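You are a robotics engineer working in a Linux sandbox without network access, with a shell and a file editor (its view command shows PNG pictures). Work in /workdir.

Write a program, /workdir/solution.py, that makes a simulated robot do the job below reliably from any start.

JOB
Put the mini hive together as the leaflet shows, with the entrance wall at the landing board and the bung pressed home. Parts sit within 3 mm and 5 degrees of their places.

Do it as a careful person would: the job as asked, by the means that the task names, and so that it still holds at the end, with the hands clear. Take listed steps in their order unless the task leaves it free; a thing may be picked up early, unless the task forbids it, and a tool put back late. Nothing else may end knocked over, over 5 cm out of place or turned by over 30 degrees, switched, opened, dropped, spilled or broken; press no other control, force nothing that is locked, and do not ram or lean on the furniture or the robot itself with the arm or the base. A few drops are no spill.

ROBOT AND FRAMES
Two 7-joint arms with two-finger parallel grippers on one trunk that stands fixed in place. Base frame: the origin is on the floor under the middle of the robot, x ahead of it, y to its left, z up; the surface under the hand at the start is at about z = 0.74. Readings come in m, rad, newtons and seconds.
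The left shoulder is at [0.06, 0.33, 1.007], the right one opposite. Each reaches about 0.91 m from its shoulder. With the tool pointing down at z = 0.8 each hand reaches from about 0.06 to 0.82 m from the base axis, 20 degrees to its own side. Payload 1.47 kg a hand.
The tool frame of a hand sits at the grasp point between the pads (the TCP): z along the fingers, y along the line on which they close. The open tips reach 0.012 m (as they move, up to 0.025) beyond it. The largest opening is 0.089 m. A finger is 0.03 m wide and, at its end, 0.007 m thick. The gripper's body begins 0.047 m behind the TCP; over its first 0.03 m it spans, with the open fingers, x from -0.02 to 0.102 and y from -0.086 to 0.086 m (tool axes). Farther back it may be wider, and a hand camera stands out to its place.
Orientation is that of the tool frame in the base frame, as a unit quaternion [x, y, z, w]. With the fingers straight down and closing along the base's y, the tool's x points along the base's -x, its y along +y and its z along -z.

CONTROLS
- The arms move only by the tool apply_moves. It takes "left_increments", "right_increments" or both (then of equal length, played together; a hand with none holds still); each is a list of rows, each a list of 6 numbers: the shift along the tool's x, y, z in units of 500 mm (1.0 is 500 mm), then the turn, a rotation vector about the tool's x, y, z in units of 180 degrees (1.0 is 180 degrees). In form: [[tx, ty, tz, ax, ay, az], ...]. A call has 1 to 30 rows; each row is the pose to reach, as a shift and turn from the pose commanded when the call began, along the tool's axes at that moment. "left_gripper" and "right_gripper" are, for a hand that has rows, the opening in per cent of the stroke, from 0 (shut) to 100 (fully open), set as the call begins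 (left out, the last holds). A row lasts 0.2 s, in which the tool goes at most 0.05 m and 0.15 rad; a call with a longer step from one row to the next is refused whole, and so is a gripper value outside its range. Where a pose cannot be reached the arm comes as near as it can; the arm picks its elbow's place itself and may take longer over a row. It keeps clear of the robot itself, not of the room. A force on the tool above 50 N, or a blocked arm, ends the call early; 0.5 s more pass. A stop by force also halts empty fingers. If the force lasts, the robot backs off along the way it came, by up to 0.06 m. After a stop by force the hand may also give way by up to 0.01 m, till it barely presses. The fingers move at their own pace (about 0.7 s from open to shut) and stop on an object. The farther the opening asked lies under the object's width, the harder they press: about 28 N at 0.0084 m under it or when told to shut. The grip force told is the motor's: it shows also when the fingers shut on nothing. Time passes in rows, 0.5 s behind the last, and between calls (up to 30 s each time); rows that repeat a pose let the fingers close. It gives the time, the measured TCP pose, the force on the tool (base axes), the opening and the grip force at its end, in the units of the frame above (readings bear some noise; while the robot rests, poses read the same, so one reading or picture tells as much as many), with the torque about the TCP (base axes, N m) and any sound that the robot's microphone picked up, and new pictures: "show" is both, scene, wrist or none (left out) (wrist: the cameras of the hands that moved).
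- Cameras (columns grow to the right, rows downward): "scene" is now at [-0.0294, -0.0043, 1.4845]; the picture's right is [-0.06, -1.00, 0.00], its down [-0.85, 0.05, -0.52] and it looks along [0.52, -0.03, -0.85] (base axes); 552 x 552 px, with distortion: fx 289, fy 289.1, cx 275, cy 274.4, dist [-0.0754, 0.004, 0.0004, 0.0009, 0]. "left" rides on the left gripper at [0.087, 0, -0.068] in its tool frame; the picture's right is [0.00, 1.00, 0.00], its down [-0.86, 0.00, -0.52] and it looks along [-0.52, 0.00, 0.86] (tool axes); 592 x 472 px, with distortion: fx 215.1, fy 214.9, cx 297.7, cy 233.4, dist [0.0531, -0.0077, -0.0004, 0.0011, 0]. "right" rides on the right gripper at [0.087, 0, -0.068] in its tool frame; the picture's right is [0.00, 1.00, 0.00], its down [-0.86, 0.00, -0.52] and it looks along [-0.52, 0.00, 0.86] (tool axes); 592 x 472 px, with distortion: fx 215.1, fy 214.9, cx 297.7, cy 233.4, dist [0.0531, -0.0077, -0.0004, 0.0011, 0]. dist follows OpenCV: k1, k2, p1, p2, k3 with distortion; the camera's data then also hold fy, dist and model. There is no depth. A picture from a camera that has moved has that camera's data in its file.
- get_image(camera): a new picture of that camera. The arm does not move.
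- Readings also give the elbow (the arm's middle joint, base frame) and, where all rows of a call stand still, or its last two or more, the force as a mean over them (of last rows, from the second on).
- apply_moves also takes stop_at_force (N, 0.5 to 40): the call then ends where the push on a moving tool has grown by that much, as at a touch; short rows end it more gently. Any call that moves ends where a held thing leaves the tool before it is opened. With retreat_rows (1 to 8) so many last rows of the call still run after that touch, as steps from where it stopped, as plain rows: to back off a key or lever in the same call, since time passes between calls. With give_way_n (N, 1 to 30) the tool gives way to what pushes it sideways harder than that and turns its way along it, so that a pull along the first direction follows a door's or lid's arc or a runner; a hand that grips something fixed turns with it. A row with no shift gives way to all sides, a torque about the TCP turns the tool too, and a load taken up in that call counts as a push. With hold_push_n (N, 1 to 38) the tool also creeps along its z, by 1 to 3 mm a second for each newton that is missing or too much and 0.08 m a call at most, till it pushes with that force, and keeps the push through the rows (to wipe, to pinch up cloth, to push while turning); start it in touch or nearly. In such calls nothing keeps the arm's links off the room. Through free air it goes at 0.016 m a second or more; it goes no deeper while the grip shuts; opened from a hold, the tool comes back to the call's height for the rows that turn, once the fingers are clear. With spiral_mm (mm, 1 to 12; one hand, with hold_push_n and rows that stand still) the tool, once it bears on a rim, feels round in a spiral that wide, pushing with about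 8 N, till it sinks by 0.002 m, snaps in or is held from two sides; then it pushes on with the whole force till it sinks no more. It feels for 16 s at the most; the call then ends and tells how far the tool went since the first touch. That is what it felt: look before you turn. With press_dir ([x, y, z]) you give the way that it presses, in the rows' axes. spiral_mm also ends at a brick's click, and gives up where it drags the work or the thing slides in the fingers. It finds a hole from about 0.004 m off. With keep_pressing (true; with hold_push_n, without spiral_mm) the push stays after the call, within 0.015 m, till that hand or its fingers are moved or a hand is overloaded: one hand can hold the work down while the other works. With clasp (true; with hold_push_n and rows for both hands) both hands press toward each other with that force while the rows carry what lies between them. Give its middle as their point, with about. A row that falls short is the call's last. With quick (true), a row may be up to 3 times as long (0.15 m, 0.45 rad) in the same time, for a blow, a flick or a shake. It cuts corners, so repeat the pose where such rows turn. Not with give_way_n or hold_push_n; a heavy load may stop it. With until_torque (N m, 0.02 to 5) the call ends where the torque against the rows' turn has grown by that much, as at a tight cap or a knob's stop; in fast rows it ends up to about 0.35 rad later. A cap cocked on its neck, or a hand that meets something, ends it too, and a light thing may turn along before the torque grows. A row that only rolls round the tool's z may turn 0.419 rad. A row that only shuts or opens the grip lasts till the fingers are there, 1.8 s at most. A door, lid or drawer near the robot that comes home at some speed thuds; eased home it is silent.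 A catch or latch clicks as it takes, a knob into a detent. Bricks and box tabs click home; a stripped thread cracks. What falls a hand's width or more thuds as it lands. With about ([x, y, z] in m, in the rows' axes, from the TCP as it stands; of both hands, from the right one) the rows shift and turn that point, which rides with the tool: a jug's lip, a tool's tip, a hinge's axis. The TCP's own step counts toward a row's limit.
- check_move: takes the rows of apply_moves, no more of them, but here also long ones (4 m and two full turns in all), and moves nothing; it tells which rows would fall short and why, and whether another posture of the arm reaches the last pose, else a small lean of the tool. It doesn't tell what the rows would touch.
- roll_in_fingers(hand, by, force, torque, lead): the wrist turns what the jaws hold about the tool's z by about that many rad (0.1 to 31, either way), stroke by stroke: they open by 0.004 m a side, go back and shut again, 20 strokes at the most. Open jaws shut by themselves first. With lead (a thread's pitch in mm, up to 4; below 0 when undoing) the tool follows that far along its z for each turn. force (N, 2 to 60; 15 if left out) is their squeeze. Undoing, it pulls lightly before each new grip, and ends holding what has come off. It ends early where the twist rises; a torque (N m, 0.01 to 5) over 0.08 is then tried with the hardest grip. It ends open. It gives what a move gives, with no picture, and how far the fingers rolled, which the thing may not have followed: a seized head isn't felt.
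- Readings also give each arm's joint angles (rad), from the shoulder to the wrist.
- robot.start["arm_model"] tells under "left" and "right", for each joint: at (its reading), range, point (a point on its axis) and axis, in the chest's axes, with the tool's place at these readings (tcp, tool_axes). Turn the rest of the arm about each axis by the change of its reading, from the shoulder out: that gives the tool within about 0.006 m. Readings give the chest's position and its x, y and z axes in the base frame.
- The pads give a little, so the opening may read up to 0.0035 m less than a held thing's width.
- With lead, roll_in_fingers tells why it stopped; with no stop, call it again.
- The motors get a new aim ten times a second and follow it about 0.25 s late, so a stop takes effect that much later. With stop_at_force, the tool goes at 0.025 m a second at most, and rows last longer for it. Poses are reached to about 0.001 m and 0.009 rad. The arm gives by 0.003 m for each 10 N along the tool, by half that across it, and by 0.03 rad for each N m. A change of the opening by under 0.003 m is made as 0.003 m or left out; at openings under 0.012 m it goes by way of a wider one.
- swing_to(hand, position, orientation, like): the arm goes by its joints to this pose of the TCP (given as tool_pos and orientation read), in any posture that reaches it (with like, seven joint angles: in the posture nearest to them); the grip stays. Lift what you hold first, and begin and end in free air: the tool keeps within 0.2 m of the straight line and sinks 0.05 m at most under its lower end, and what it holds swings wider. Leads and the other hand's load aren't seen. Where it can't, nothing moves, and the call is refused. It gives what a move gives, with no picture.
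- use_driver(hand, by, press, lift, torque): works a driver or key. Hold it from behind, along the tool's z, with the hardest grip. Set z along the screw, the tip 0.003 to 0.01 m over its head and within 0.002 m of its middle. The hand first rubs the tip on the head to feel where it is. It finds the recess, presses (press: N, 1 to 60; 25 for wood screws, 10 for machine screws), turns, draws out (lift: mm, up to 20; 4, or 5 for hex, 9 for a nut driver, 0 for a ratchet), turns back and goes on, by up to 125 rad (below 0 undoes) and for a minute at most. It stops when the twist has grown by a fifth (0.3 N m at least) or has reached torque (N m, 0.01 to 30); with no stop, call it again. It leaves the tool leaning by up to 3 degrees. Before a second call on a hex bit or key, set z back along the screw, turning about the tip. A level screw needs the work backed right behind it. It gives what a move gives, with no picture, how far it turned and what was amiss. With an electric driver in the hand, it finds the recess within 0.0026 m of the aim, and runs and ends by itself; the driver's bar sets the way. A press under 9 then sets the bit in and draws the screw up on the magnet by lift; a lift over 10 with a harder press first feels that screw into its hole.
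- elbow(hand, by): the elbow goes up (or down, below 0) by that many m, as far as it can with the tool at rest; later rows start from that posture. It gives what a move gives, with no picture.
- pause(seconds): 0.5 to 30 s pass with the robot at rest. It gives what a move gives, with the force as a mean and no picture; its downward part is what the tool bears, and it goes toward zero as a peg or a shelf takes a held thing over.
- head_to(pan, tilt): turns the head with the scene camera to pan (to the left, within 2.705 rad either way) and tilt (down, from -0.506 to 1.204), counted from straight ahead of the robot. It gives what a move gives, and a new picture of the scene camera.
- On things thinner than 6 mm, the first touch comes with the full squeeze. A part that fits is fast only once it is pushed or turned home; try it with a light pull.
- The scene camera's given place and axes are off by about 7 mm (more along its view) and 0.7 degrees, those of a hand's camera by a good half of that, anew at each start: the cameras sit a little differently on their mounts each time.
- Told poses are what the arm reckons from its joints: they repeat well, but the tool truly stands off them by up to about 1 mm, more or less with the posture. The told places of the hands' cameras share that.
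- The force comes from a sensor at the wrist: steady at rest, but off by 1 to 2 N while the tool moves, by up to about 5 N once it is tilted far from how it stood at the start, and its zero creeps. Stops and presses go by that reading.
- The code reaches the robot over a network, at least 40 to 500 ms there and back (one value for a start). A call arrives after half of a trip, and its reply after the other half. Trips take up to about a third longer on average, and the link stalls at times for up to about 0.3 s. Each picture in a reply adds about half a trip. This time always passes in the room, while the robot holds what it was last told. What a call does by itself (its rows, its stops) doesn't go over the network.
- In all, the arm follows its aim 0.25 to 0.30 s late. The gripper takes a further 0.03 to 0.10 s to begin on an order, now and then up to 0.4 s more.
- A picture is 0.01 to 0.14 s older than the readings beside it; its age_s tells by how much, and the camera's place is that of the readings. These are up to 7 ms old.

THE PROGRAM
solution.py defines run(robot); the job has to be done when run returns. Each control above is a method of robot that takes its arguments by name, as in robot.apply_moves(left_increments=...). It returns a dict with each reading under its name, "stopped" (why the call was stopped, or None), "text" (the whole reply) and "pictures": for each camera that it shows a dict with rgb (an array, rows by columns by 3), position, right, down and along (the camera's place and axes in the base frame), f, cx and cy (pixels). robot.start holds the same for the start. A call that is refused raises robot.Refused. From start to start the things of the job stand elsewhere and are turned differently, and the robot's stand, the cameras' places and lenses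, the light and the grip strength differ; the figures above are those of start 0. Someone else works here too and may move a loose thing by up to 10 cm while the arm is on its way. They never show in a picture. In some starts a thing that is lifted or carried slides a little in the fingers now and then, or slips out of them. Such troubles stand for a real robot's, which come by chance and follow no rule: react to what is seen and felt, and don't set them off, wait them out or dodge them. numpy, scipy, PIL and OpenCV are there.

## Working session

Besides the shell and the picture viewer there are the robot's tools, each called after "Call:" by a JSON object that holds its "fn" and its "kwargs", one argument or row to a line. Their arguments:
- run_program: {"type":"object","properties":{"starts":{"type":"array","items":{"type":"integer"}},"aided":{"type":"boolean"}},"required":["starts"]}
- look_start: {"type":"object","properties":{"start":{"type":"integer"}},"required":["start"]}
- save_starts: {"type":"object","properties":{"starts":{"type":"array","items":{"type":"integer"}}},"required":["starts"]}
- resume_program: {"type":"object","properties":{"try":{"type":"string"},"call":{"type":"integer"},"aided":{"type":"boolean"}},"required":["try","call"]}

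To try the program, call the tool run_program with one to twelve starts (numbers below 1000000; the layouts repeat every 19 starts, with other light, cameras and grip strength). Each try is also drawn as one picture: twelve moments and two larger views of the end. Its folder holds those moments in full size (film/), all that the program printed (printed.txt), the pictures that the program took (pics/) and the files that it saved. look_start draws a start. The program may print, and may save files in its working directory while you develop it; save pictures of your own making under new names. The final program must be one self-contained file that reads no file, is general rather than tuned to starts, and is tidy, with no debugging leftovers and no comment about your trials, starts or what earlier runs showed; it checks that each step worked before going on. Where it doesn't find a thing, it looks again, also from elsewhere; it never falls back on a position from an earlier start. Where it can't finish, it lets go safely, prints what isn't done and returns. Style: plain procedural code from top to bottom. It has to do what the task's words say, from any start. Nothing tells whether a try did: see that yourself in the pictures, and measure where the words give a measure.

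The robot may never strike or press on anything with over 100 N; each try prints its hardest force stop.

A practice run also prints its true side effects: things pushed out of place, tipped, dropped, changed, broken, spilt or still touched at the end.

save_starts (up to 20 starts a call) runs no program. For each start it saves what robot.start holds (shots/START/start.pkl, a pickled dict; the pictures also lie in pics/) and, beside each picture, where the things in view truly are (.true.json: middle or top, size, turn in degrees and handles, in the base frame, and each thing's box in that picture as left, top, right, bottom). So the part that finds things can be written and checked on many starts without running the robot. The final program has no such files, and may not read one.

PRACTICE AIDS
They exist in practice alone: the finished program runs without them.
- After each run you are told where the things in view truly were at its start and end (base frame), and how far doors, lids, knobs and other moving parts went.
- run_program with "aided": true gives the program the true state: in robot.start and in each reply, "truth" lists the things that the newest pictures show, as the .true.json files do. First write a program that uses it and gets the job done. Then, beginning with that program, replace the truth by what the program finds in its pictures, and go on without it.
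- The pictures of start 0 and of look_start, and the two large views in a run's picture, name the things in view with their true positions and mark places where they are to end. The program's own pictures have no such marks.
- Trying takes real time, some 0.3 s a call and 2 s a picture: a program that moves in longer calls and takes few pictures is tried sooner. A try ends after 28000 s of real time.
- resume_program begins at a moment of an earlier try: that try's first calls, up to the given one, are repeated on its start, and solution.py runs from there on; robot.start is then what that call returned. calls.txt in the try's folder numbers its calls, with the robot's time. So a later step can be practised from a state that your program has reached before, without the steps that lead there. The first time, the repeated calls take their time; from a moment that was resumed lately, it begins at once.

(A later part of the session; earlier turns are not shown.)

```bash
cd /workdir; cat src/e_plan.py src/f_motion.py
```

```text
# ---------------------------------------------------------------- planning

HANDS = ("left", "right")
SIDE = {"left": 1, "right": -1}
OTHER = {"left": "right", "right": "left"}

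# Space that the arms keep out of, in the work board's frame: the table, and what is beside and behind it.
ROOM = [box((-220, 600), both(520), (-80, -10)), box((-10, 600), (-560, -490), (-10, 1200)),
        box((540, 600), both(560), (-10, 1200)),
        solid([(x, y, z) for x, z in ((210, -10), (210, 120), (310, 280), (600, 280), (600, -10)) for y in both(520)])]
# The same in the base frame: the robot's neck and the other arm's foot.
OWN_BODY = {hand: [box((-200, 20), both(50), (0, 1560)), box((-20, 140), (-250 * s, -410 * s), (700, 1100))]
            for hand, s in SIDE.items()}
KIT_SPACE = [box((-160, 180), (-410, 430), (0, 130))]
TRAVEL_HEIGHT = 0.22


def arm_chain(job, hand, angles):
    """For many postures at once: the tool's pose, and a point and the axis of every joint."""
    model = job["arms"][hand]
    frame = np.tile(job["chest"], (len(angles), 1, 1))
    points, axes = [], []
    for k, (point, axis) in enumerate(zip(np.array(model["point"]), unit(np.array(model["axis"])))):
        points.append(frame[:, :3, :3] @ point + frame[:, :3, 3])
        axes.append(frame[:, :3, :3] @ axis)
        step = np.tile(np.eye(4), (len(angles), 1, 1))
        step[:, :3, :3] = Rotation.from_rotvec(np.outer(angles[:, k] - model["at"][k], axis)).as_matrix()
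        step[:, :3, 3] = point - step[:, :3, :3] @ point
        frame = frame @ step
    tool = shift(*model["tcp"])
    tool[:3, :3] = Rotation.from_matrix(np.array(model["tool_axes"]).T).as_matrix()
    return frame @ tool, np.stack(points, 1), np.stack(axes, 1)


def follow(job, hand, angles, goals, rounds):
    """Bring postures to the goals by the least joint motion, as the arm itself does."""
    for _ in range(rounds):
        tools, points, axes = arm_chain(job, hand, angles)
        slopes = np.concatenate([np.cross(axes, tools[:, None, :3, 3] - points), axes], 2)
        square = slopes.transpose(0, 2, 1) @ slopes + 2e-5 * np.eye(6)
        step = (slopes @ np.linalg.solve(square, pose_errors(tools, goals)[..., None]))[..., 0]
        angles = angles + step / np.maximum(1, abs(step).max(1, keepdims=True) / 0.3)
    return angles


def postures_for(job, hand, goals):
    """Elbow-up postures for each goal, with the elbow swung to several sides. Also gives each one's goal."""
    swings = (-0.6, -0.2, 0.2, 0.6)
    index = np.repeat(np.arange(len(goals)), len(swings))
    model, swing = job["arms"][hand], np.tile(swings, len(goals))
    toward = goals[index, :3, 3] - 0.25 * goals[index, :3, 2] - placed(job["chest"], np.array(model["point"][0]))
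    sense = np.sign(model["axis"][0][2])
    angles = np.zeros((len(index), 7)) + (0, 0.3, 0, 1.7, 0, 1.2, 0)
    angles[:, 0], angles[:, 2] = sense * np.arctan2(toward[:, 1], toward[:, 0]) + 1.5 * swing, -1.5 * swing
    tools, _, axes = arm_chain(job, hand, angles)
    wanted = goals[index, :3, 0]
    angles[:, 6] = np.arctan2((np.cross(tools[:, :3, 0], wanted) * axes[:, 6]).sum(1), (tools[:, :3, 0] * wanted).sum(1))
    angles = follow(job, hand, angles, goals[index], 20)
    angles[:, ::2] = (angles[:, ::2] + np.pi) % (2 * np.pi) - np.pi
    return angles, index


def on_board(job, points):
    return placed(np.linalg.inv(job["world"]["things"]["board"]["pose"]), points)


def room_gap(job, hand, points):
    """How far each point is from the room, the trunk and the other arm."""
    tool, joints, _ = (v[0] for v in arm_chain(job, OTHER[hand], np.array([job["reading"][OTHER[hand] + "_joint angles"]])))
    bones = [joints[0], joints[3], joints[5], placed(tool, -0.1 * Z), placed(tool, CAMERA_SPOT), placed(tool, -0.03 * Z)]
    arm = np.concatenate([np.linspace(a, b, 6) for a, b in zip(bones, bones[1:])])
    to_arm = np.linalg.norm(points[..., None, :] - arm, axis=-1).min(-1) - 0.07
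    return np.min([gap_to(ROOM, on_board(job, points)), gap_to(OWN_BODY[hand], points), to_arm], axis=0)


def strain(job, hand, angles, goals=None):
    """How awkward each posture is: near a joint's end, stretched, twisted, with a low elbow or close to the room.

    With goals, the tool has to be there; without, it has to be well above the kit.
    """
    tools, points, axes = arm_chain(job, hand, angles)
    ranges = np.array(job["arms"][hand]["range"])
    play = np.minimum(angles - ranges[:, 0], ranges[:, 1] - angles).min(1)
    elbow, wrist = points[:, 3], points[:, 5]
    bend = wrist + axes[:, 4] * ((elbow - wrist) * axes[:, 4]).sum(1, keepdims=True)
    links = np.stack([elbow, wrist] + [bend + k * (wrist - bend) for k in (0.1, 0.3, 0.5, 0.75)], 1)
    gap = np.minimum(room_gap(job, hand, links), gap_to(KIT_SPACE, on_board(job, links))).min(1) - 0.06
    body = np.stack([tools[:, :3] @ (x, 0, z, 1) for x, z in ((0.09, -0.08), (0, -0.1), (0, -0.17), (0, 0))], 1)
    cost = ((0.5 - play).clip(0) / 0.25) ** 2 + ((1.15 - angles[:, 3]).clip(0) / 0.2) ** 2
    cost += ((0.08 - gap).clip(0) / 0.04) ** 2 + ((points[:, 0, 2] + 0.15 - elbow[:, 2]).clip(0) / 0.1) ** 2
    cost += ((abs(angles[:, [0, 2]]).max(1) - 1.9).clip(0) / 0.25) ** 2
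    barred = (play < 0.12) | (angles[:, 3] < 0.55) | (gap < 0.015) | (room_gap(job, hand, body[:, :3]).min(1) < 0.04)
    if goals is None:
        barred |= np.minimum(room_gap(job, hand, body), gap_to(KIT_SPACE, on_board(job, body))).min(1) < 0.05
    else:
        barred |= abs(pose_errors(tools, goals)).max(1) > 0.002
    return np.where(barred, np.inf, cost)


def between(a, b, part):
    """The poses that lie this part of the way from poses a to poses b."""
    errors, out = pose_errors(a, b) * part, a.copy()
    out[:, :3, 3] += errors[:, :3]
    out[:, :3, :3] = Rotation.from_rotvec(errors[:, 3:]).as_matrix() @ a[:, :3, :3]
    return out


def rehearse(job, hand, angles, cost, starts, ends):
    """Follow straight legs in thought; gives the postures at their ends and the worst strain so far."""
    angles, cost, live = angles.copy(), cost.copy(), np.isfinite(cost)
    if live.any():
        count = int((abs(pose_errors(starts[live], ends[live])) / np.repeat((0.05, 0.2), 3)).max()) + 1
        for k in range(1, count + 1):
            goals = between(starts[live], ends[live], k / count)
            angles[live] = follow(job, hand, angles[live], goals, 4)
            cost[live] = np.maximum(cost[live], strain(job, hand, angles[live], goals))
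    return angles, cost


def best_route(job, hand, routes, extra):
    """Of routes of tool poses with extra costs: the best one's cost, its index and its first posture.

    The posture is None where the tool can glide straight to the route's beginning.
    """
    now, count = np.array(job["reading"][hand + "_joint angles"]), len(routes)
    here = np.tile(job["aim"][hand], (count, 1, 1))
    glided, glide_cost = rehearse(job, hand, np.tile(now, (count, 1)), np.zeros(count), here, routes[:, 0])
    swung, index = postures_for(job, hand, routes[:, 0])
    swing_cost = strain(job, hand, swung, routes[index, 0])
    for part in np.arange(0.1, 1, 0.1):
        swing_cost[np.isinf(strain(job, hand, now + part * (swung - now)))] = np.inf
    first, cost, index = np.r_[glided, swung], np.r_[glide_cost, swing_cost], np.r_[np.arange(count), index]
    angles = first
    for leg in range(1, routes.shape[1]):
        angles, cost = rehearse(job, hand, angles, cost, routes[index, leg - 1], routes[index, leg])
    cost += np.asarray(extra)[index] + 0.15 * np.linalg.norm(first - now, axis=1) + 1.5 * (np.arange(len(first)) >= count)
    best = cost.argmin()
    return cost[best], index[best], first[best] if best >= count else None


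def hand_points(opening):
    solids = gripper_solids(opening) + CAMERA_BODY + WRIST_BODY
    return np.concatenate([edges_of(s, 9 * MM)[:, 0] for s in solids] + [corners_of(solids)])


def hand_gaps(tools, opening, bodies):
    """How far the gripper stays from the bodies at each of these tool poses, up to 20 mm."""
    points = np.einsum("nij,pj->npi", tools[:, :3, :3], hand_points(opening)) + tools[:, None, :3, 3]
    gaps = np.full(points.shape[:2], 0.02)
    for solids, pose in bodies:
        local = placed(np.linalg.inv(pose), points)
        corners = corners_of(solids)
        near = ((local > corners.min(0) - 0.02) & (local < corners.max(0) + 0.02)).all(-1)
        gaps[near] = np.minimum(gaps[near], gap_to(solids, local[near]))
    return gaps.min(1)


def pinch(tip, inward, across, lean, width):
    """The tool's pose with its fingertips at tip (mm), closing along across and leaning about that line from inward."""
    fingers = Rotation.from_rotvec(across * lean).apply(inward)
    tool = shift(*(np.array(tip) * MM - tip_reach(width) * fingers))
    tool[:3, :3] = np.array([np.cross(across, fingers), across, fingers]).T
    return tool


# A hold is the middle of an edge, the way into the part from there, the line on which the fingers close,
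# the width there, how deep the fingers may go, and how far off the middle they may go when they lean (mm).
HOLDS = {
    "entrance wall": [((4, 0, 105), -Z, X, 18, (36, 29), (0, 25, 50))],
    "plain long wall": [((-4, 0, 105), -Z, X, 18, (36, 29), (0, 25, 50))],
    "short wall": [((0, 0, 105), -Z, Y, 10, (34, 25), (0, 15, 28))],
    "wax frame": [((0, 0, 94), -Z, Y, 16, (22, 15), (0, 12, 22))],
    "frame feeder": [((0, 0, 94), -Z, Y, 16, (11,), (0, 12, 22))],
    "crown board": [((0, 49.2 * s, 22), -Z, Y, 14, (12.5,), (0,)) for s in (-1, 1)],
    "hive roof": [((0, 0, 82), -Z, X, 16, (15,), (0,))],
}
# Holds that serve only to stand a fallen part up again: at its ends, its ledge, its bars or its ears.
EARS = [((60 * s, 8 * t, 88), -t * Y, Z, 12, (13,), ()) for s in (-1, 1) for t in (-1, 1)]
SPARE_HOLDS = {
    "entrance wall": [((13, y, 88.5), -X, Z, 19, (7,), ()) for y in (-32, -16, 0, 16, 32)]
    + [((0, 85.6 * s, 40), -s * Y, X, 10, (34,), (0,)) for s in (-1, 1)],
    "plain long wall": [((-13, y, 88.5), X, Z, 19, (7,), ()) for y in (-32, -16, 0, 16, 32)]
    + [((0, 85.6 * s, 40), -s * Y, X, 10, (34,), (0,)) for s in (-1, 1)],
    "short wall": [((55.6 * s, 0, 60), -s * X, Y, 10, (34,), (0, 20)) for s in (-1, 1)],
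    "entrance gate": [((2 * s, 0, 24), -s * X, Y, 70, (3.2,), (0, -12)) for s in (-1, 1)],
    "wax frame": [((41 * s, 10 * t, 48), -t * Y, X, 6, (7,), (0, -12)) for s in (-1, 1) for t in (-1, 1)]
    + [((44 * s, 0, 45), -s * X, Y, 20, (24,), (0,)) for s in (-1, 1)] + EARS,
    "frame feeder": [((44 * s, 0, 45), -s * X, Y, 22, (28,), (0,)) for s in (-1, 1)] + EARS,
}


def grips_at(holds):
    """Grips as (cost, the tool's pose on the part, the way in which it leaves the part, the width between the pads)."""
    grips, leans = [], (0, 12, -12, 24, -24, 34, -34, 43, -43, 51, -51, 58, -58, 65, -65)
    for edge, inward, across, width, depths, offsets in holds:
        for lean, sense, deep, offset in itertools.product(leans if offsets else (0,), (-1, 1), depths, offsets or (0,)):
            if lean or not offset:
                tip = edge + offset * np.sign(lean) * np.cross(inward, across) + (deep - 16 * np.sin(abs(lean) * DEG)) * inward
                cost = (lean / 20) ** 2 + (offset / 18) ** 2 + 0.1 * (depths[0] - deep)
                grips.append((cost, pinch(tip, inward, sense * across, sense * lean * DEG, width * MM), -inward, width * MM))
    return grips


def grips_for(kind, pose):
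    """The grips with which a part that lies at this pose can be set into the hive."""
    grips = grips_at(HOLDS.get(kind, []))
    if kind == "entrance gate":
        for lean, side in itertools.product(np.array((16, 22, 30, 38, 46)) * DEG, (-1, 1)):
            tip = np.array([side * (7.5 - 16 * np.cos(lean)), 0, 24 + 13 * np.tan(lean) - 16 * np.sin(lean)])
            grips.append(((lean / DEG - 26) ** 2 / 100, pinch(tip, -Z, side * Y, -lean, 0.07), Z, 0.07))
    elif kind == "cork bung":
        level = unit(np.cross(Z, pose[2, :3]))
        lines = (level, -level) if pose[2, 2] < np.cos(10 * DEG) else [turn(Z * a * DEG)[:3, 0] for a in range(0, 360, 45)]
        for across, lean, deep in itertools.product(lines, np.arange(-56, 57, 14) * DEG, (11, 8.5)):
            uphill = -np.sign(lean) * turn(across * lean)[:3, :3] @ np.cross(across, Z)
            tip = (19 - deep + 5 * np.sin(abs(lean))) * Z + 10 * uphill
            grips.append((5 * lean ** 2 + 0.8 * (11 - deep), pinch(tip, -Z, across, lean, 0.036), pose[2, :3], 0.036))
    return grips


def seats_of(world, name):
    """Where a part belongs, and the poses in which it fits there just as well."""
    kind, _, place = PARTS[name]
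    seat = world["things"]["hive floor"]["pose"] @ shift(*np.array(place) * MM)
    if kind == "cork bung":
        seat = world["things"]["crown board"]["pose"] @ shift(z=1.5 * MM)
        return [seat @ turn(Z * a * DEG) for a in range(0, 360, 45)]
    return [seat] if "wall" in kind and kind != "short wall" else [seat, seat @ turn(Z * np.pi)]


def carry_height(name):
    """The height over the board at which a part's foot clears all that is on its way."""
    return {"entrance gate": 0.06, "cork bung": 0.169, "hive roof": 0.169}.get(name, 0.147)


def at_least(world, pose, height):
    """The pose, raised if need be to this height over the board."""
    return raised(pose, max(world["things"]["board"]["pose"][2, 3] + height - pose[2, 3], 0))


def at_height(pose, height):
    return raised(pose, height - pose[2, 3])


def lift_height(world, name, tool, goal):
    """The TCP's height at which a part can be turned and carried from where it lies to over its goal."""
    part, board = world["things"][name], world["things"]["board"]["pose"]
    x, y = twist_between(board, part["pose"])[:2]
    clear = carry_height(name) if x < -0.04 and abs(y) < 0.07 and goal[2, 2] > 0.99 else max(carry_height(name), 0.147)
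    drop = max((pose @ tool)[2, 3] - placed(pose, corners_of(part["shape"]["solids"]))[:, 2].min() for pose in (part["pose"], goal))
    return max(board[2, 3] + clear + drop + 0.025 * tilted(part["pose"]), (part["pose"] @ tool)[2, 3] + 0.04)


def way_gaps(tools, outs, opening, bodies):
    """How far the gripper stays from the bodies at these poses, and on its way out to those and then up."""
    gaps, aslant = hand_gaps(tools, opening, bodies), (outs - tools)[:, 2, 3] < 0.044
    for poses in ((tools + outs) / 2, outs, raised(outs, 0.04), raised(outs, 0.08)):
        gaps[aslant] = np.minimum(gaps[aslant], hand_gaps(poses[aslant], opening, bodies) + 0.002)
    return gaps


def plan_move(job, name, hand, grips, goals, extra):
    """Choose among grips of one width, goals with extra costs, and the arm's postures. None if there is no way."""
    world, part, width = job["world"], job["world"]["things"][name], grips[0][3]
    lies, tools = part["pose"], np.array([tool for _, tool, _, _ in grips])
    outs = np.array([shift(*0.045 * out) @ tool for _, tool, out, _ in grips])
    others = bodies_of(world, [name]) + [(ROOM, world["things"]["board"]["pose"])]
    clear = np.minimum(way_gaps(lies @ tools, lies @ outs, min(width + 0.014, 0.086), others),
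                       hand_gaps(tools, width + 0.008, [(part["shape"]["solids"], np.eye(4))]) + 0.003)
    g, k = np.nonzero(np.outer(clear > 0.0005, np.ones(len(goals))))
    wrists = placed(np.linalg.inv(world["things"]["board"]["pose"]), (goals[k] @ tools[g] @ shift(z=-0.25))[:, :3, 3])
    chosen = np.random.default_rng(0).permutation(np.flatnonzero(gap_to(KIT_SPACE + ROOM, wrists) > 0.04))[:1000]
    g, k = g[chosen], k[chosen]
    gaps = np.minimum(clear[g], way_gaps(goals[k] @ tools[g], goals[k] @ outs[g], width, others))
    g, k, gaps = g[gaps > 0.0005], k[gaps > 0.0005], gaps[gaps > 0.0005]
    if not len(g):
        return None
    routes = []
    for tool, out, goal in zip(tools[g], outs[g], goals[k]):
        height = lift_height(world, name, tool, goal)
        routes.append([at_least(world, lies @ out, TRAVEL_HEIGHT), lies @ tool, at_height(lies @ tool, height),
                       at_height(goal @ tool, height), goal @ tool, at_least(world, goal @ out, TRAVEL_HEIGHT)])
    costs = np.array([grip[0] for grip in grips])[g] + extra[k] + ((0.008 - gaps).clip(0) / 0.004) ** 2
    cost, best, posture = best_route(job, hand, np.array(routes), costs)
    _, tool, out, _ = grips[g[best]]
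    plan = {"cost": cost, "hand": hand, "posture": posture, "entry": routes[best][0], "lift": routes[best][2][2, 3],
            "tool": tool, "out": out, "width": width, "goal": goals[k[best]]}
    return plan if np.isfinite(cost) else None


def swivels(start, ends):
    return np.linalg.norm(pose_errors(np.tile(start, (len(ends), 1, 1)), ends)[:, 3:], axis=1)


def plan_setting_in(job, name, hand):
    lies, seats = job["world"]["things"][name]["pose"], np.array(seats_of(job["world"], name))
    turns = swivels(lies, seats)
    handy = turns < max(100 * DEG, turns.min() + 0.2)
    plan = plan_move(job, name, hand, grips_for(PARTS[name][0], lies), seats[handy], turns[handy] ** 2)
    return plan and {**plan, "swivel": np.linalg.inv(seats[0]) @ plan["goal"]}


def plan_standing_up(job, name, hand):
    """Plan to stand a part on a free patch of the board. The gate may have to be laid elsewhere first."""
    world, kind = job["world"], PARTS[name][0]
    board, lies, body = world["things"]["board"]["pose"], world["things"][name]["pose"], world["things"][name]["shape"]
    rests = [np.eye(4)] + [shift(z=0.002) @ turn(s * Y * np.pi / 2) for s in (-1, 1) if kind == "entrance gate"]
    goals = np.array([board @ shift(*spot) @ turn(Z * a * DEG) @ rest
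                      for spot in grid((0.16, 0.42, 0), 0.02) for a in range(0, 360, 30) for rest in rests])
    points = np.einsum("nij,pj->npi", goals[:, :3, :3], body["edges"][::8, 0]) + goals[:, None, :3, 3]
    free = (abs(on_board(job, points)[..., :2]) < (0.175, 0.435)).all((1, 2))
    for solids, pose in bodies_of(world, ("board", name)) + [(SHAPES["board"]["solids"][1:], board)]:
        gaps = gap_to(solids, placed(np.linalg.inv(pose), points[free])).min(1)
        free[free] = gaps > (0.005 if pose is board else 0.03)
    goals = goals[free]
    extra = np.linalg.norm((goals - lies)[:, :3, 3], axis=1) / 0.1 + swivels(lies, goals) ** 2
    extra += np.min([swivels(seat, goals) for seat in seats_of(world, name)], axis=0) ** 2 + 15 * (goals[:, 2, 2] < 0.5)
    grips = grips_for(kind, lies) + grips_at(SPARE_HOLDS.get(kind, []))
    plans = [plan_move(job, name, hand, [grip for grip in grips if grip[3] == width], goals, extra) for width in {grip[3] for grip in grips}]
    return min(filter(None, plans), key=lambda plan: plan["cost"], default=None)


# ---------------------------------------------------------------- moving

class Mishap(Exception):
    """A step went wrong."""


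def tool_of(job, hand):
    tool = shift(*job["reading"][hand + "_tool_pos"])
    tool[:3, :3] = Rotation.from_quat(job["reading"][hand + "_orientation"]).as_matrix()
    return tool


def opening_of(job, hand):
    return job["reading"][hand + "_gripper_width"]


def move(job, hand, poses, **options):
    """Take the tool through these poses, a row each. Returns why it stopped early, or None."""
    for k in range(0, len(poses), 30):
        rows = [(twist_between(job["aim"][hand], p) / np.repeat((0.5, np.pi), 3)).tolist() for p in poses[k:k + 30]]
        job["reading"] = job["robot"].apply_moves(**{hand + "_increments": rows}, **options)
        job["snapped"] |= "snap" in job["reading"]["text"]
        # Rows count from the commanded pose, which is not told: it is the last row, unless the tool stands clearly off that.
        last = poses[k:k + 30][-1]
        errors = error_between(last, tool_of(job, hand))
        job["aim"][hand] = nudged(last, errors * (abs(errors) > np.repeat((0.8 * MM, 0.45 * DEG), 3)))
        if job["reading"]["stopped"]:
            return job["reading"]["stopped"]
    return None


def line(start, end, step, turn_step=0.12):
    """Poses along a straight line, after start and up to end."""
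    errors = error_between(start, end)
    count = int(max(np.linalg.norm(errors[:3]) / step, np.linalg.norm(errors[3:]) / turn_step) - 1e-6) + 1
    return [between(start[None], end[None], k / count)[0] for k in range(1, count + 1)]


def glide(job, hand, goal, step=0.04, opening=None, via=None):
    """Go straight to a pose, or by way of another, with nothing in the way."""
    start = job["aim"][hand]
    poses = line(start, goal, step) if via is None else line(start, via, step) + line(via, goal, step)
    stopped = move(job, hand, poses, **({} if opening is None else fingers_to(hand, opening)))
    if not stopped and apart(job["aim"][hand], goal, 1.6, 0.8):
        stopped = move(job, hand, line(job["aim"][hand], goal, step))
    if stopped or apart(job["aim"][hand], goal, 7, 3):
        raise Mishap(f"the {hand} hand did not get where it should: {stopped or 'out of reach'}")


def fingers_to(hand, opening):
    return {hand + "_gripper": float(np.clip(100 * opening / FULL_OPENING, 0, 100))}


def set_fingers(job, hand, opening):
    move(job, hand, [job["aim"][hand]], **fingers_to(hand, opening))


def lower(job, hand, height, step, force):
    """Go straight down to this height of the TCP, or till the hand feels that force. True at a touch."""
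    aim = job["aim"][hand]
    return move(job, hand, line(aim, raised(aim, height - aim[2, 3]), step), stop_at_force=force) is not None


def settle(job, hand, goal, point, length, mm):
    """Bring a point that rides with the tool, and a line of this length through it, within mm of their goal.

    The arm makes no step under about 1 mm or half a degree, but each detour leaves a new small error.
    """
    aim = goal
    for _ in range(8):
        errors = error_between(tool_of(job, hand) @ shift(*point), goal @ shift(*point))
        wrong = abs(errors) * (1, 1, 0, 0, 0, length / 2) > np.array((1, 1, 1, 1, 1, 0.75)) * mm * MM
        if not wrong.any():
            break
        aim = nudged(aim, 0.5 * errors * wrong)
        glide(job, hand, aim, via=nudged(aim, np.sign(errors) * wrong * np.repeat((2.4 * MM, 1.1 * DEG), 3)))


def rise(job, hand):
    above = at_least(job["world"], job["aim"][hand], TRAVEL_HEIGHT)
    if apart(job["aim"][hand], above, 3, 1):
        glide(job, hand, above)


def travel(job, hand, goal, posture):
    """Go through free air: straight, or by the joints where a posture is given. False if the arm refuses."""
    if posture is None:
        glide(job, hand, goal)
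        return True
    orientation = Rotation.from_matrix(goal[:3, :3]).as_quat().tolist()
    try:
        job["reading"] = job["robot"].swing_to(hand=hand, position=goal[:3, 3].tolist(), orientation=orientation, like=posture.tolist())
    except job["robot"].Refused:
        return False
    job["aim"][hand] = tool_of(job, hand)
    if job["reading"]["stopped"]:
        raise Mishap(f"the {hand} arm was stopped: {job['reading']['stopped']}")
    return True


def travel_to_one_of(job, hand, goals, extra):
    """Go to the handiest of these poses, all well above the kit. False if none can be reached."""
    extra = np.array(extra, float)
    for _ in range(4):
        cost, k, posture = best_route(job, hand, np.array(goals)[:, None], extra)
        if np.isfinite(cost) and travel(job, hand, goals[k], posture):
            return True
        extra[k] = np.inf
    return False


def park(job, hand):
    """Bring a hand out of the other's way and out of the head camera's view."""
    if job["post"][hand] != "parked":
        rise(job, hand)
        spot = shift(0.22, 0.47 * SIDE[hand], 1.08) @ turn(Y * np.pi)
        if not travel_to_one_of(job, hand, [spot @ turn(Z * k * 45 * DEG) for k in range(8)], np.zeros(8)):
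            raise Mishap(f"the {hand} hand finds no way to its parking place")
        job["post"][hand] = "parked"


def watch(job, hand):
    """Post a hand where its camera sees the hive and the space over it from the side, or else park it."""
    if job["post"][hand] != "watching":
        rise(job, hand)
        hive, side, goals, extra = job["world"]["things"]["hive floor"]["pose"], SIDE[hand], [], []
        for bearing, distance, (lean, spin) in itertools.product((42, 52, 62), (0.35, 0.39), ((20, 50), (30, 45), (40, 55), (50, 30))):
            goals.append(hive @ turn(-Z * side * bearing * DEG) @ shift(x=-distance, z=0.3) @ turn(Y * (180 - lean) * DEG)
                         @ turn(-Z * side * spin * DEG) @ shift(*-CAMERA_SPOT))
            extra.append(((bearing - 48) / 12) ** 2 + 30 * distance)
        if travel_to_one_of(job, hand, goals, extra):
            set_fingers(job, hand, 0)
            job["post"][hand] = "watching"
        else:
            park(job, hand)


def take_turn(job, hand, wait=park):
    """Give the space over the board to this hand."""
    wait(job, OTHER[hand])
    job["post"][hand] = "working"
    rise(job, hand)
```

```bash
cd /workdir; cat src/h_build.py src/z_run.py; cat dev/spy.py
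```

```text
# ---------------------------------------------------------------- building

# kind: how high over its seat a part meets its guides, how low it has to be to count as in them and
# the play it has there along x and y (mm), and by how much it may sag or swivel in the grip (degrees)
FITS = {
    "entrance wall": (105, 3, (0.6, 0.8), 0.15),
    "plain long wall": (105, 3, (0.6, 0.8), 0.15),
    "short wall": (105, 3, (0.8, 0.6), 0.15),
    "entrance gate": (19, 12, (0.5, 0.8), 0.25),
    "wax frame": (15, 3, (1.0, 1.5), 0.3),
    "frame feeder": (15, 3, (1.0, 1.5), 0.3),
    "crown board": (0, 3, (2.0, 2.0), 1.0),
    "cork bung": (6, 8, (0.8, 0.8), 2.0),
    "hive roof": (21, 5, (1.5, 1.5), 0.6),
}
# Where to try, in units of that play, when a part meets the rim of its guides.
TRIALS = ((0, 0), (0, 0), (1.2, 0), (-1.2, 0), (0, 1.2), (0, -1.2), (1.2, 1.2), (-1.2, -1.2), (1.2, -1.2), (-1.2, 1.2),
          (2.4, 0), (-2.4, 0), (0, 2.4), (0, -2.4))


def still_there(job, name, views):
    """Refine a lying part's pose from these pictures; fails if it is not where it was."""
    world, part = job["world"], job["world"]["things"][name]
    before = part["pose"]
    firm = doubt(2, (5, 5, 1), shift(z=0.01)) if name == "cork bung" else doubt((3, 3, 0.7), (0.1, 0.1, 1.5))
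    if not borne_out(fit(world, views, {name: firm})[name]):
        part["pose"] = before
        raise Mishap(f"the {name} is not where it was")


def holds_something(job, hand):
    return opening_of(job, hand) > 0.003 and job["reading"][hand + "_grasp_force"] > 5


def check_grip(job, name, plan):
    if not (holds_something(job, plan["hand"]) and -0.005 < opening_of(job, plan["hand"]) - plan["width"] < 0.003):
        raise Mishap(f"the {name} is not between the fingers")


def take(job, name, plan):
    """Grip a part and lift it."""
    world, hand, part = job["world"], plan["hand"], job["world"]["things"][name]
    if not travel(job, hand, plan["entry"], plan["posture"]):
        raise Mishap(f"the {hand} arm finds no way to the {name}")
    if opening_of(job, hand) < 0.08:
        set_fingers(job, hand, FULL_OPENING)
    still_there(job, name, [look(job, hand)])
    glide(job, hand, raised(part["pose"] @ plan["tool"], 0.045), opening=min(plan["width"] + 0.014, 0.086))
    still_there(job, name, [look(job, hand)])
    goal = part["pose"] @ plan["tool"]
    glide(job, hand, raised(goal, 0.045))
    if lower(job, hand, goal[2, 3], 0.005, 6):
        raise Mishap(f"the fingers met something beside the {name}")
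    # The pads centre and square a flat part, but leave it as it lies within their plane.
    keep = (1, 0, 1, 0, 1, name == "entrance gate")
    plan["tool"] = plan["tool"] @ twist_pose(twist_between(goal, tool_of(job, hand)) * keep)
    set_fingers(job, hand, 0)
    check_grip(job, name, plan)
    plan["origin"] = part["pose"]
    glide(job, hand, raised(goal, 0.02), 0.007)
    glide(job, hand, raised(goal, at_least(world, part["pose"], carry_height(name))[2, 3] - part["pose"][2, 3]), 0.03)


def view_hive(job, name, hand):
    """Pictures from the working hand and the watching one. The hive is put where they show it."""
    things, base = job["world"]["things"], "crown board" if name in ("cork bung", "hive roof") else "hive floor"
    views = [look(job, camera) for camera in (hand, OTHER[hand]) if job["post"][camera] != "parked"]
    before = things[base]["pose"]
    rating = fit(job["world"], views[:1], {base: doubt((1.5, 1.5, 1), (0.08, 0.08, 0.5))})[base]
    change = things[base]["pose"] @ np.linalg.inv(before) if borne_out(rating) and rating[1] > 40 else np.eye(4)
    things[base]["pose"] = before
    for member in ["hive floor"] + job["done"]:
        things[member]["pose"] = change @ things[member]["pose"]
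    for view in views[1:]:
        fit(job["world"], [view], {"hive floor": doubt(0.01, 0.002)}, (3, 2), drifts=[(view, doubt(1, 0.15))])
    return views


def sight(job, name, plan):
    """Find where the hive stands and how the held part sits. Returns the tool's pose on the part."""
    world, hand, part = job["world"], plan["hand"], job["world"]["things"][name]
    check_grip(job, name, plan)
    tool, sag = tool_of(job, hand), FITS[PARTS[name][0]][3]
    part["pose"] = gripped = tool @ np.linalg.inv(plan["tool"])
    views = view_hive(job, name, hand)
    slid = [tool @ turn(Y * a * DEG) @ np.linalg.inv(plan["tool"]) for a in range(-24, 25, 2)]
    shifts = grid((0.018, 0, 0.018), 0.0015) @ tool[:3, :3].T
    if_slid = search(world, views, name, slid, shifts, doubt((2, 0.4, 2), (sag, 1, sag), plan["tool"]), count=3)
    slid_pose, part["pose"] = part["pose"], gripped
    as_gripped = fit(world, views, {name: doubt(0.4, sag, plan["tool"])})[name]
    if borne_out(if_slid) and if_slid[0] > as_gripped[0] + 0.08:
        plan["tool"], part["pose"] = np.linalg.inv(slid_pose) @ tool, slid_pose
    elif not borne_out(as_gripped, 0.45):
        raise Mishap(f"the {name} sits askew in the fingers")
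    return np.linalg.inv(part["pose"]) @ tool


def seat_of(job, name, plan):
    return seats_of(job["world"], name)[0] @ plan["swivel"]


def sink(job, hand, bottom, mouth):
    """Lower the held part by feel, slowly where it may meet something. Returns the height that is left."""
    touched = lower(job, hand, bottom + mouth - 0.006, 0.001, 3.5)
    if not touched or tool_of(job, hand)[2, 3] < bottom + mouth - 0.004:
        for _ in range(3):
            if job["aim"][hand][2, 3] > bottom + 0.012:
                lower(job, hand, bottom + 0.005, 0.004, 9)
            elif tool_of(job, hand)[2, 3] > bottom + 0.0015:
                lower(job, hand, bottom - 0.004, 0.001, 6)
    return tool_of(job, hand)[2, 3] - bottom


def set_in(job, name, plan):
    """Carry the held part to the hive and lower it into its seat."""
    world, hand = job["world"], plan["hand"]
    mouth, caught, play, _ = FITS[PARTS[name][0]]
    mouth, size = mouth * MM, world["things"][name]["shape"]["high"]
    stand_off = shift(x=-0.015 if name == "entrance gate" else 0)
    glide(job, hand, at_least(world, seat_of(job, name, plan) @ stand_off, carry_height(name)) @ plan["tool"], 0.03)
    watch(job, OTHER[hand])
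    grip = sight(job, name, plan)
    glide(job, hand, at_least(world, seat_of(job, name, plan), carry_height(name)) @ grip)
    for trial in TRIALS:
        hover = (seat_of(job, name, plan) @ grip)[2, 3] + mouth + 0.006
        if job["aim"][hand][2, 3] > hover:
            lower(job, hand, hover, 0.005, 5)
        else:
            glide(job, hand, raised(job["aim"][hand], hover - job["aim"][hand][2, 3]), 0.008)
        grip = sight(job, name, plan)
        goal = seat_of(job, name, plan) @ shift(*np.multiply(trial, play) * MM) @ grip
        glide(job, hand, raised(goal, mouth + 0.005), 0.01)
        settle(job, hand, raised(goal, mouth + 0.005), np.linalg.inv(grip)[:3, 3], 2 * size[:2].max(), 0.4 * min(play))
        if sink(job, hand, goal[2, 3], mouth) < caught * MM:
            return
    raise Mishap(f"the {name} does not go in")


def let_go(job, plan):
    hand = plan["hand"]
    set_fingers(job, hand, max(plan["width"], opening_of(job, hand)) + 0.0045)
    glide(job, hand, raised(job["aim"][hand], 0.045), 0.01)
    set_fingers(job, hand, FULL_OPENING)


def put_back(job, name, plan):
    """Set the held part down where it was taken, by feel; failing that, on what lies under it."""
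    world, hand = job["world"], plan["hand"]
    goal, above = plan["origin"] @ plan["tool"], at_least(world, plan["origin"], carry_height(name)) @ plan["tool"]
    world["things"][name]["pose"] = plan["origin"]
    with contextlib.suppress(Mishap):
        if np.linalg.norm((goal - job["aim"][hand])[:2, 3]) > 0.01:
            glide(job, hand, above, 0.02, via=raised(job["aim"][hand], above[2, 3] - job["aim"][hand][2, 3]))
        for x, y in TRIALS[2:6]:
            lower(job, hand, goal[2, 3] - 0.002, 0.004, 5)
            if tool_of(job, hand)[2, 3] < goal[2, 3] + 0.004:
                return
            glide(job, hand, shift(x * MM, y * MM, tool_of(job, hand)[2, 3] + 0.005 - goal[2, 3]) @ goal)
    lower(job, hand, goal[2, 3] - 0.002, 0.004, 5)


def press_bung(job, hand):
    """Press the bung with the shut fingertips till it is heard to snap home."""
    world = job["world"]
    top = seats_of(world, "cork bung")[0] @ shift(z=0.019)
    tips = [top @ pinch(0 * Z, turn(Z * a * DEG)[:3, 0], 0, 0) for a in range(0, 360, 30)]
    glide(job, hand, at_least(world, job["aim"][hand], TRAVEL_HEIGHT), opening=0)
    if not travel_to_one_of(job, hand, [at_least(world, tip, TRAVEL_HEIGHT) for tip in tips], np.zeros(12)):
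        raise Mishap("the cork bung is out of reach")
    for _ in range(3):
        if not lower(job, hand, tips[0][2, 3] + 0.012, 0.005, 6):
            lower(job, hand, tips[0][2, 3] - 0.003, 0.002, 6)
        move(job, hand, [job["aim"][hand]] * 20, hold_push_n=38)
        glide(job, hand, raised(job["aim"][hand], tips[0][2, 3] + 0.04 - job["aim"][hand][2, 3]), 0.01)
        if job["snapped"]:
            break
    set_fingers(job, hand, FULL_OPENING)


def seen_on_hive(job, name, plan):
    """Look for a part in its seat, and from more sides if need be; it may also have stuck on its way down."""
    world, hand, part = job["world"], plan["hand"], job["world"]["things"][name]
    part["pose"] = seat_of(job, name, plan)
    views = view_hive(job, name, hand)
    part["pose"] = seat = seat_of(job, name, plan)
    if borne_out(fit(world, views, {name: doubt(1.5, 0.7)})[name], 0.64):
        return True
    rise(job, hand)
    views += filter(None, [look_at(job, hand, seat[:3, 3], heading, 25) for heading in (-40, 40)])
    height = (FITS[PARTS[name][0]][0] + 10) * MM / 2
    if borne_out(search(world, views, name, [raised(seat, height)], grid((0.015, 0.015, height), 0.003), doubt(3, 4)), 0.6):
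        return True
    part["pose"] = plan["origin"]
    return False


def make_plan(job, name):
    """Plan for the hand on the part's side, or for the other one where that is awkward."""
    things = job["world"]["things"]
    near = "left" if twist_between(things["hive floor"]["pose"], things[name]["pose"])[1] > 0 else "right"
    far, costs = OTHER[near], {}
    for hand, wait in ((near, watch), (far, park), (near, park)):
        take_turn(job, hand, wait)
        plan = plan_part(job, name, hand)
        costs[hand] = plan["cost"] if plan else np.inf
        if costs[hand] < 9:
            return plan
    if costs[far] < costs[near]:
        take_turn(job, far)
        plan = plan_part(job, name, far)
    if not plan:
        raise Mishap(f"the {name} is out of reach")
    return plan


def install(job, name):
    """Put one part in its place. Where that goes wrong, find the part again and start over."""
    part = job["world"]["things"][name]
    for _ in range(6):
        plan, job["snapped"] = make_plan(job, name), False
        try:
            take(job, name, plan)
            set_in(job, name, plan)
            let_go(job, plan)
            if name == "cork bung":
                press_bung(job, plan["hand"])
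            released = True
        except Mishap as mishap:
            print(f"Starting over: {mishap}.")
            released = "origin" in plan and not holds_something(job, plan["hand"])
            if "origin" in plan and not released:
                put_back(job, name, plan)
            let_go(job, plan)
        if not (released and seen_on_hive(job, name, plan)) and not job["snapped"]:
            find_again(job, name)
        elif job["snapped"] or not apart(seat_of(job, name, plan), part["pose"], 2.5, 3):
            return
    raise Mishap(f"the {name} could not be put in")


def run(robot):
    start = robot.start
    chest = shift(*start["chest position"])
    chest[:3, :3] = Rotation.from_matrix(np.array(start["chest axes"]).T).as_matrix()
    world = {"things": {}, "mount": {camera: np.eye(4) for camera in HANDS + ("scene",)}}
    job = {"robot": robot, "reading": start, "arms": start["arm_model"], "chest": chest, "world": world,
           "post": dict.fromkeys(HANDS), "done": [], "snapped": False}
    job["aim"] = {hand: tool_of(job, hand) for hand in HANDS}
    try:
        survey(job)
        for name in PARTS:
            install(job, name)
            job["done"].append(name)
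        print("The hive is built.")
    except (Mishap, robot.Refused) as trouble:
        print(f"Stopped: {trouble}. Not put in: {', '.join(name for name in PARTS if name not in job['done'])}.")
    for hand in HANDS:
        if job["post"][hand]:
            with contextlib.suppress(Mishap, robot.Refused):
                park(job, hand)


# ======== DEV ONLY ========
import pickle as _pk, time as _tm, os as _os, traceback as _tb
_L = open("log.txt", "w"); _S = {"calls": 0, "job": None, "truth": None, "t": 0, "depth": 0}; _REC = []
def _log(*a): print("%4d %5.0f" % (_S["calls"], _S["t"]), *a, file=_L, flush=True)
def _tw(a, b):
    t = twist_between(a, b); return "[%.1f %.1f %.1f | %.2f %.2f %.2f]" % (*(t[:3] / MM), *(t[3:] / DEG))
class _Spy:
    def __init__(s, r): s._r = r; s.start = r.start; s.Refused = r.Refused
    def __getattr__(s, k):
        f = getattr(s._r, k)
        def g(**kw):
            _S["calls"] += 1
            try: r = f(**kw)
            except s.Refused as e: _log("   STOP refused", k, str(e)[:200]); raise
            _S["t"] = r.get("t", _S["t"])
            if r.get("truth"): _S["truth"] = r["truth"]
            if k == "swing_to": _log("   swing", kw["hand"])
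            if r.get("stopped") and "as much as was asked" not in r["stopped"]: _log("   STOP", k, r["stopped"])
            for ln in r.get("text", "").split("\n"):
                if any(w in ln for w in ("sound", "heard", "reach", "click", "thud", "slid", "slip")): _log("   TEXT", ln[:200])
            return r
        return g
def _wrap(name, after):
    f = globals()[name]
    def g(*a, **k):
        pre = after(None, None, *a, **k) if getattr(after, "pre", 0) else None
        r = f(*a, **k); after(r, pre or {}, *a, **k); return r
    globals()[name] = g
_fit, _search, _look, _run = fit, search, look, run
def look(job, camera):
    v = _look(job, camera); v["call"] = _S["calls"]; _S["job"] = job; return v
def _rec(world, views, names):
    _REC.append({"poses": {n: t["pose"].copy() for n, t in world["things"].items()}, "mount": dict(world["mount"]), "names": list(names), "truth": _S["truth"], "plan": _S.get("plan"),
                 "views": [{k: v.get(k) for k in ("call", "camera", "own", "blockers", "told")} for v in views]})
def fit(world, views, doubts, *a, **k):
    b = {n: world["things"][n]["pose"] for n in doubts}; r = _fit(world, views, doubts, *a, **k)
    if not _S["depth"]:
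        _rec(world, views, doubts)
        for n in doubts: _log("   fit#%d" % (len(_REC) - 1), n, "q%.2f n%d" % r[n], _tw(b[n], world["things"][n]["pose"]))
        for v, _ in k.get("drifts", ()): _log("   own", _tw(np.eye(4), v["own"]))
    return r
def search(world, views, name, *a, **k):
    t = _tm.time(); _S["depth"] += 1; r = _search(world, views, name, *a, **k); _S["depth"] -= 1; _rec(world, views, [name]); p = world["things"][name]["pose"]
    _log("   search#%d" % (len(_REC) - 1), name, "q%.2f n%d" % r, (p[:3, 3] * 1e3).round(1), "yaw %.1f tilt %.1f" % (np.degrees(np.arctan2(p[1, 0], p[0, 0])), np.degrees(np.arccos(min(1, p[2, 2])))), "%.1fs" % (_tm.time() - t))
    return r
def _a_lower(r, pre, job, hand, height, step, force):
    rd = job["reading"]; _log("   lower", "TOUCH" if r else "free", "left %.1f" % ((tool_of(job, hand)[2, 3] - height) / MM), "step %.0f" % (step / MM), "F", rd[hand + "_wrist_force"], "M", rd[hand + "_moment"])
_wrap("lower", _a_lower)
def _a_fing(r, pre, job, hand, o):
    if o < 0.088: _log("   fingers %.1f -> %.1f" % (o / MM, opening_of(job, hand) / MM), "F", job["reading"][hand + "_wrist_force"])
_wrap("set_fingers", _a_fing)
def _a_plan(r, pre, job, name, hand):
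    if r is None: return _log("PLAN", name, hand, None)
    T = job["world"]["things"][name]["pose"] @ r["tool"]
    _log("PLAN", name, r["hand"], "cost %.1f lean %.0f" % (r["cost"], np.degrees(np.arccos(np.clip(-T[2, 2], -1, 1)))), "x", T[:3, 0].round(1), "tcp", (r["tool"][:3, 3] / MM).round())
_wrap("plan_part", _a_plan)
def _a_sight(r, pre, job, name, plan):
    if "_t" not in plan: plan["_t"] = pre["t"]
    _log("   off seat", _tw(seat_of(job, name, plan), job["world"]["things"][name]["pose"]), "" if pre["t"] is plan["tool"] else "SLID " + _tw(pre["t"], plan["tool"]))
_a_sight0 = _a_sight
def _a_sight(r, pre, job, name, plan):
    if pre is None: _S["plan"] = {"grip": plan["tool"].copy(), "tool": tool_of(job, plan["hand"])}
    return {"t": plan["tool"]} if pre is None else _a_sight0(r, pre, job, name, plan)
_a_sight.pre = 1
def _a_watch(r, pre, job, hand):
    if _S.get("w") != (hand, job["post"][hand]): _log("WATCH", hand, job["post"][hand], _tw(job["world"]["things"]["hive floor"]["pose"], job["aim"][hand] @ shift(*CAMERA_SPOT)), np.round(job["reading"][hand + "_joint angles"], 1))
    _S["w"] = (hand, job["post"][hand])
_wrap("watch", _a_watch)
_M = Mishap
class Mishap(_M):
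    def __init__(s, *a): _M.__init__(s, *a); _log("MISHAP", *a)
_wrap("sight", _a_sight)
def _a_home(r, pre, job, name, *a):
    s, p = seat_of(job, name, a[0]), job["world"]["things"][name]["pose"]
    _log("HOME" if r and not apart(s, p, 2.5, 3) else "NOT HOME", name, _tw(s, p))
_wrap("seen_on_hive", _a_home)
def _a_survey(r, pre, job):
    for c in HANDS: _log("mount", c, _tw(np.eye(4), job["world"]["mount"][c]))
    _log("board", _tw(np.eye(4), job["world"]["things"]["board"]["pose"]))
_wrap("survey", _a_survey)
_install, _survey = install, survey
_STATE = None
#STATE#
def install(job, name):
    if _STATE and name in _STATE["done"]: return True
    st = {k: v for k, v in job.items() if k not in ("robot", "reading", "world")}
    st["poses"] = {n: t["pose"] for n, t in job["world"]["things"].items()}; st["mount"] = job["world"]["mount"]; st["call"] = _S["calls"]
    st["start"] = {k: v for k, v in job["robot"].start.items() if k not in ("pictures", "truth")}
    _pk.dump(st, open("state_%d.pkl" % list(PARTS).index(name), "wb")); _log("==== STATE", list(PARTS).index(name), name)
    return _install(job, name)
def survey(job):
    if not _STATE: return _survey(job)
    job["world"]["things"] = {n: {"shape": SHAPES[PARTS[n][0] if n in PARTS else n], "pose": p} for n, p in _STATE["poses"].items()}
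    job["world"]["mount"] = _STATE["mount"]; job["aim"] = _STATE["aim"]; job["post"] = _STATE["post"]; _S["calls"] = _STATE["call"]
def run(robot):
    spy = _Spy(robot)
    if _STATE: spy.start = {**_STATE["start"], **robot.start}
    t = _tm.time()
    try: _run(spy)
    finally:
        _log("real %.0f s, cpu %.0f s" % (_tm.time() - t, _tm.process_time())); _pk.dump(_REC, open("rec.pkl", "wb"))
```

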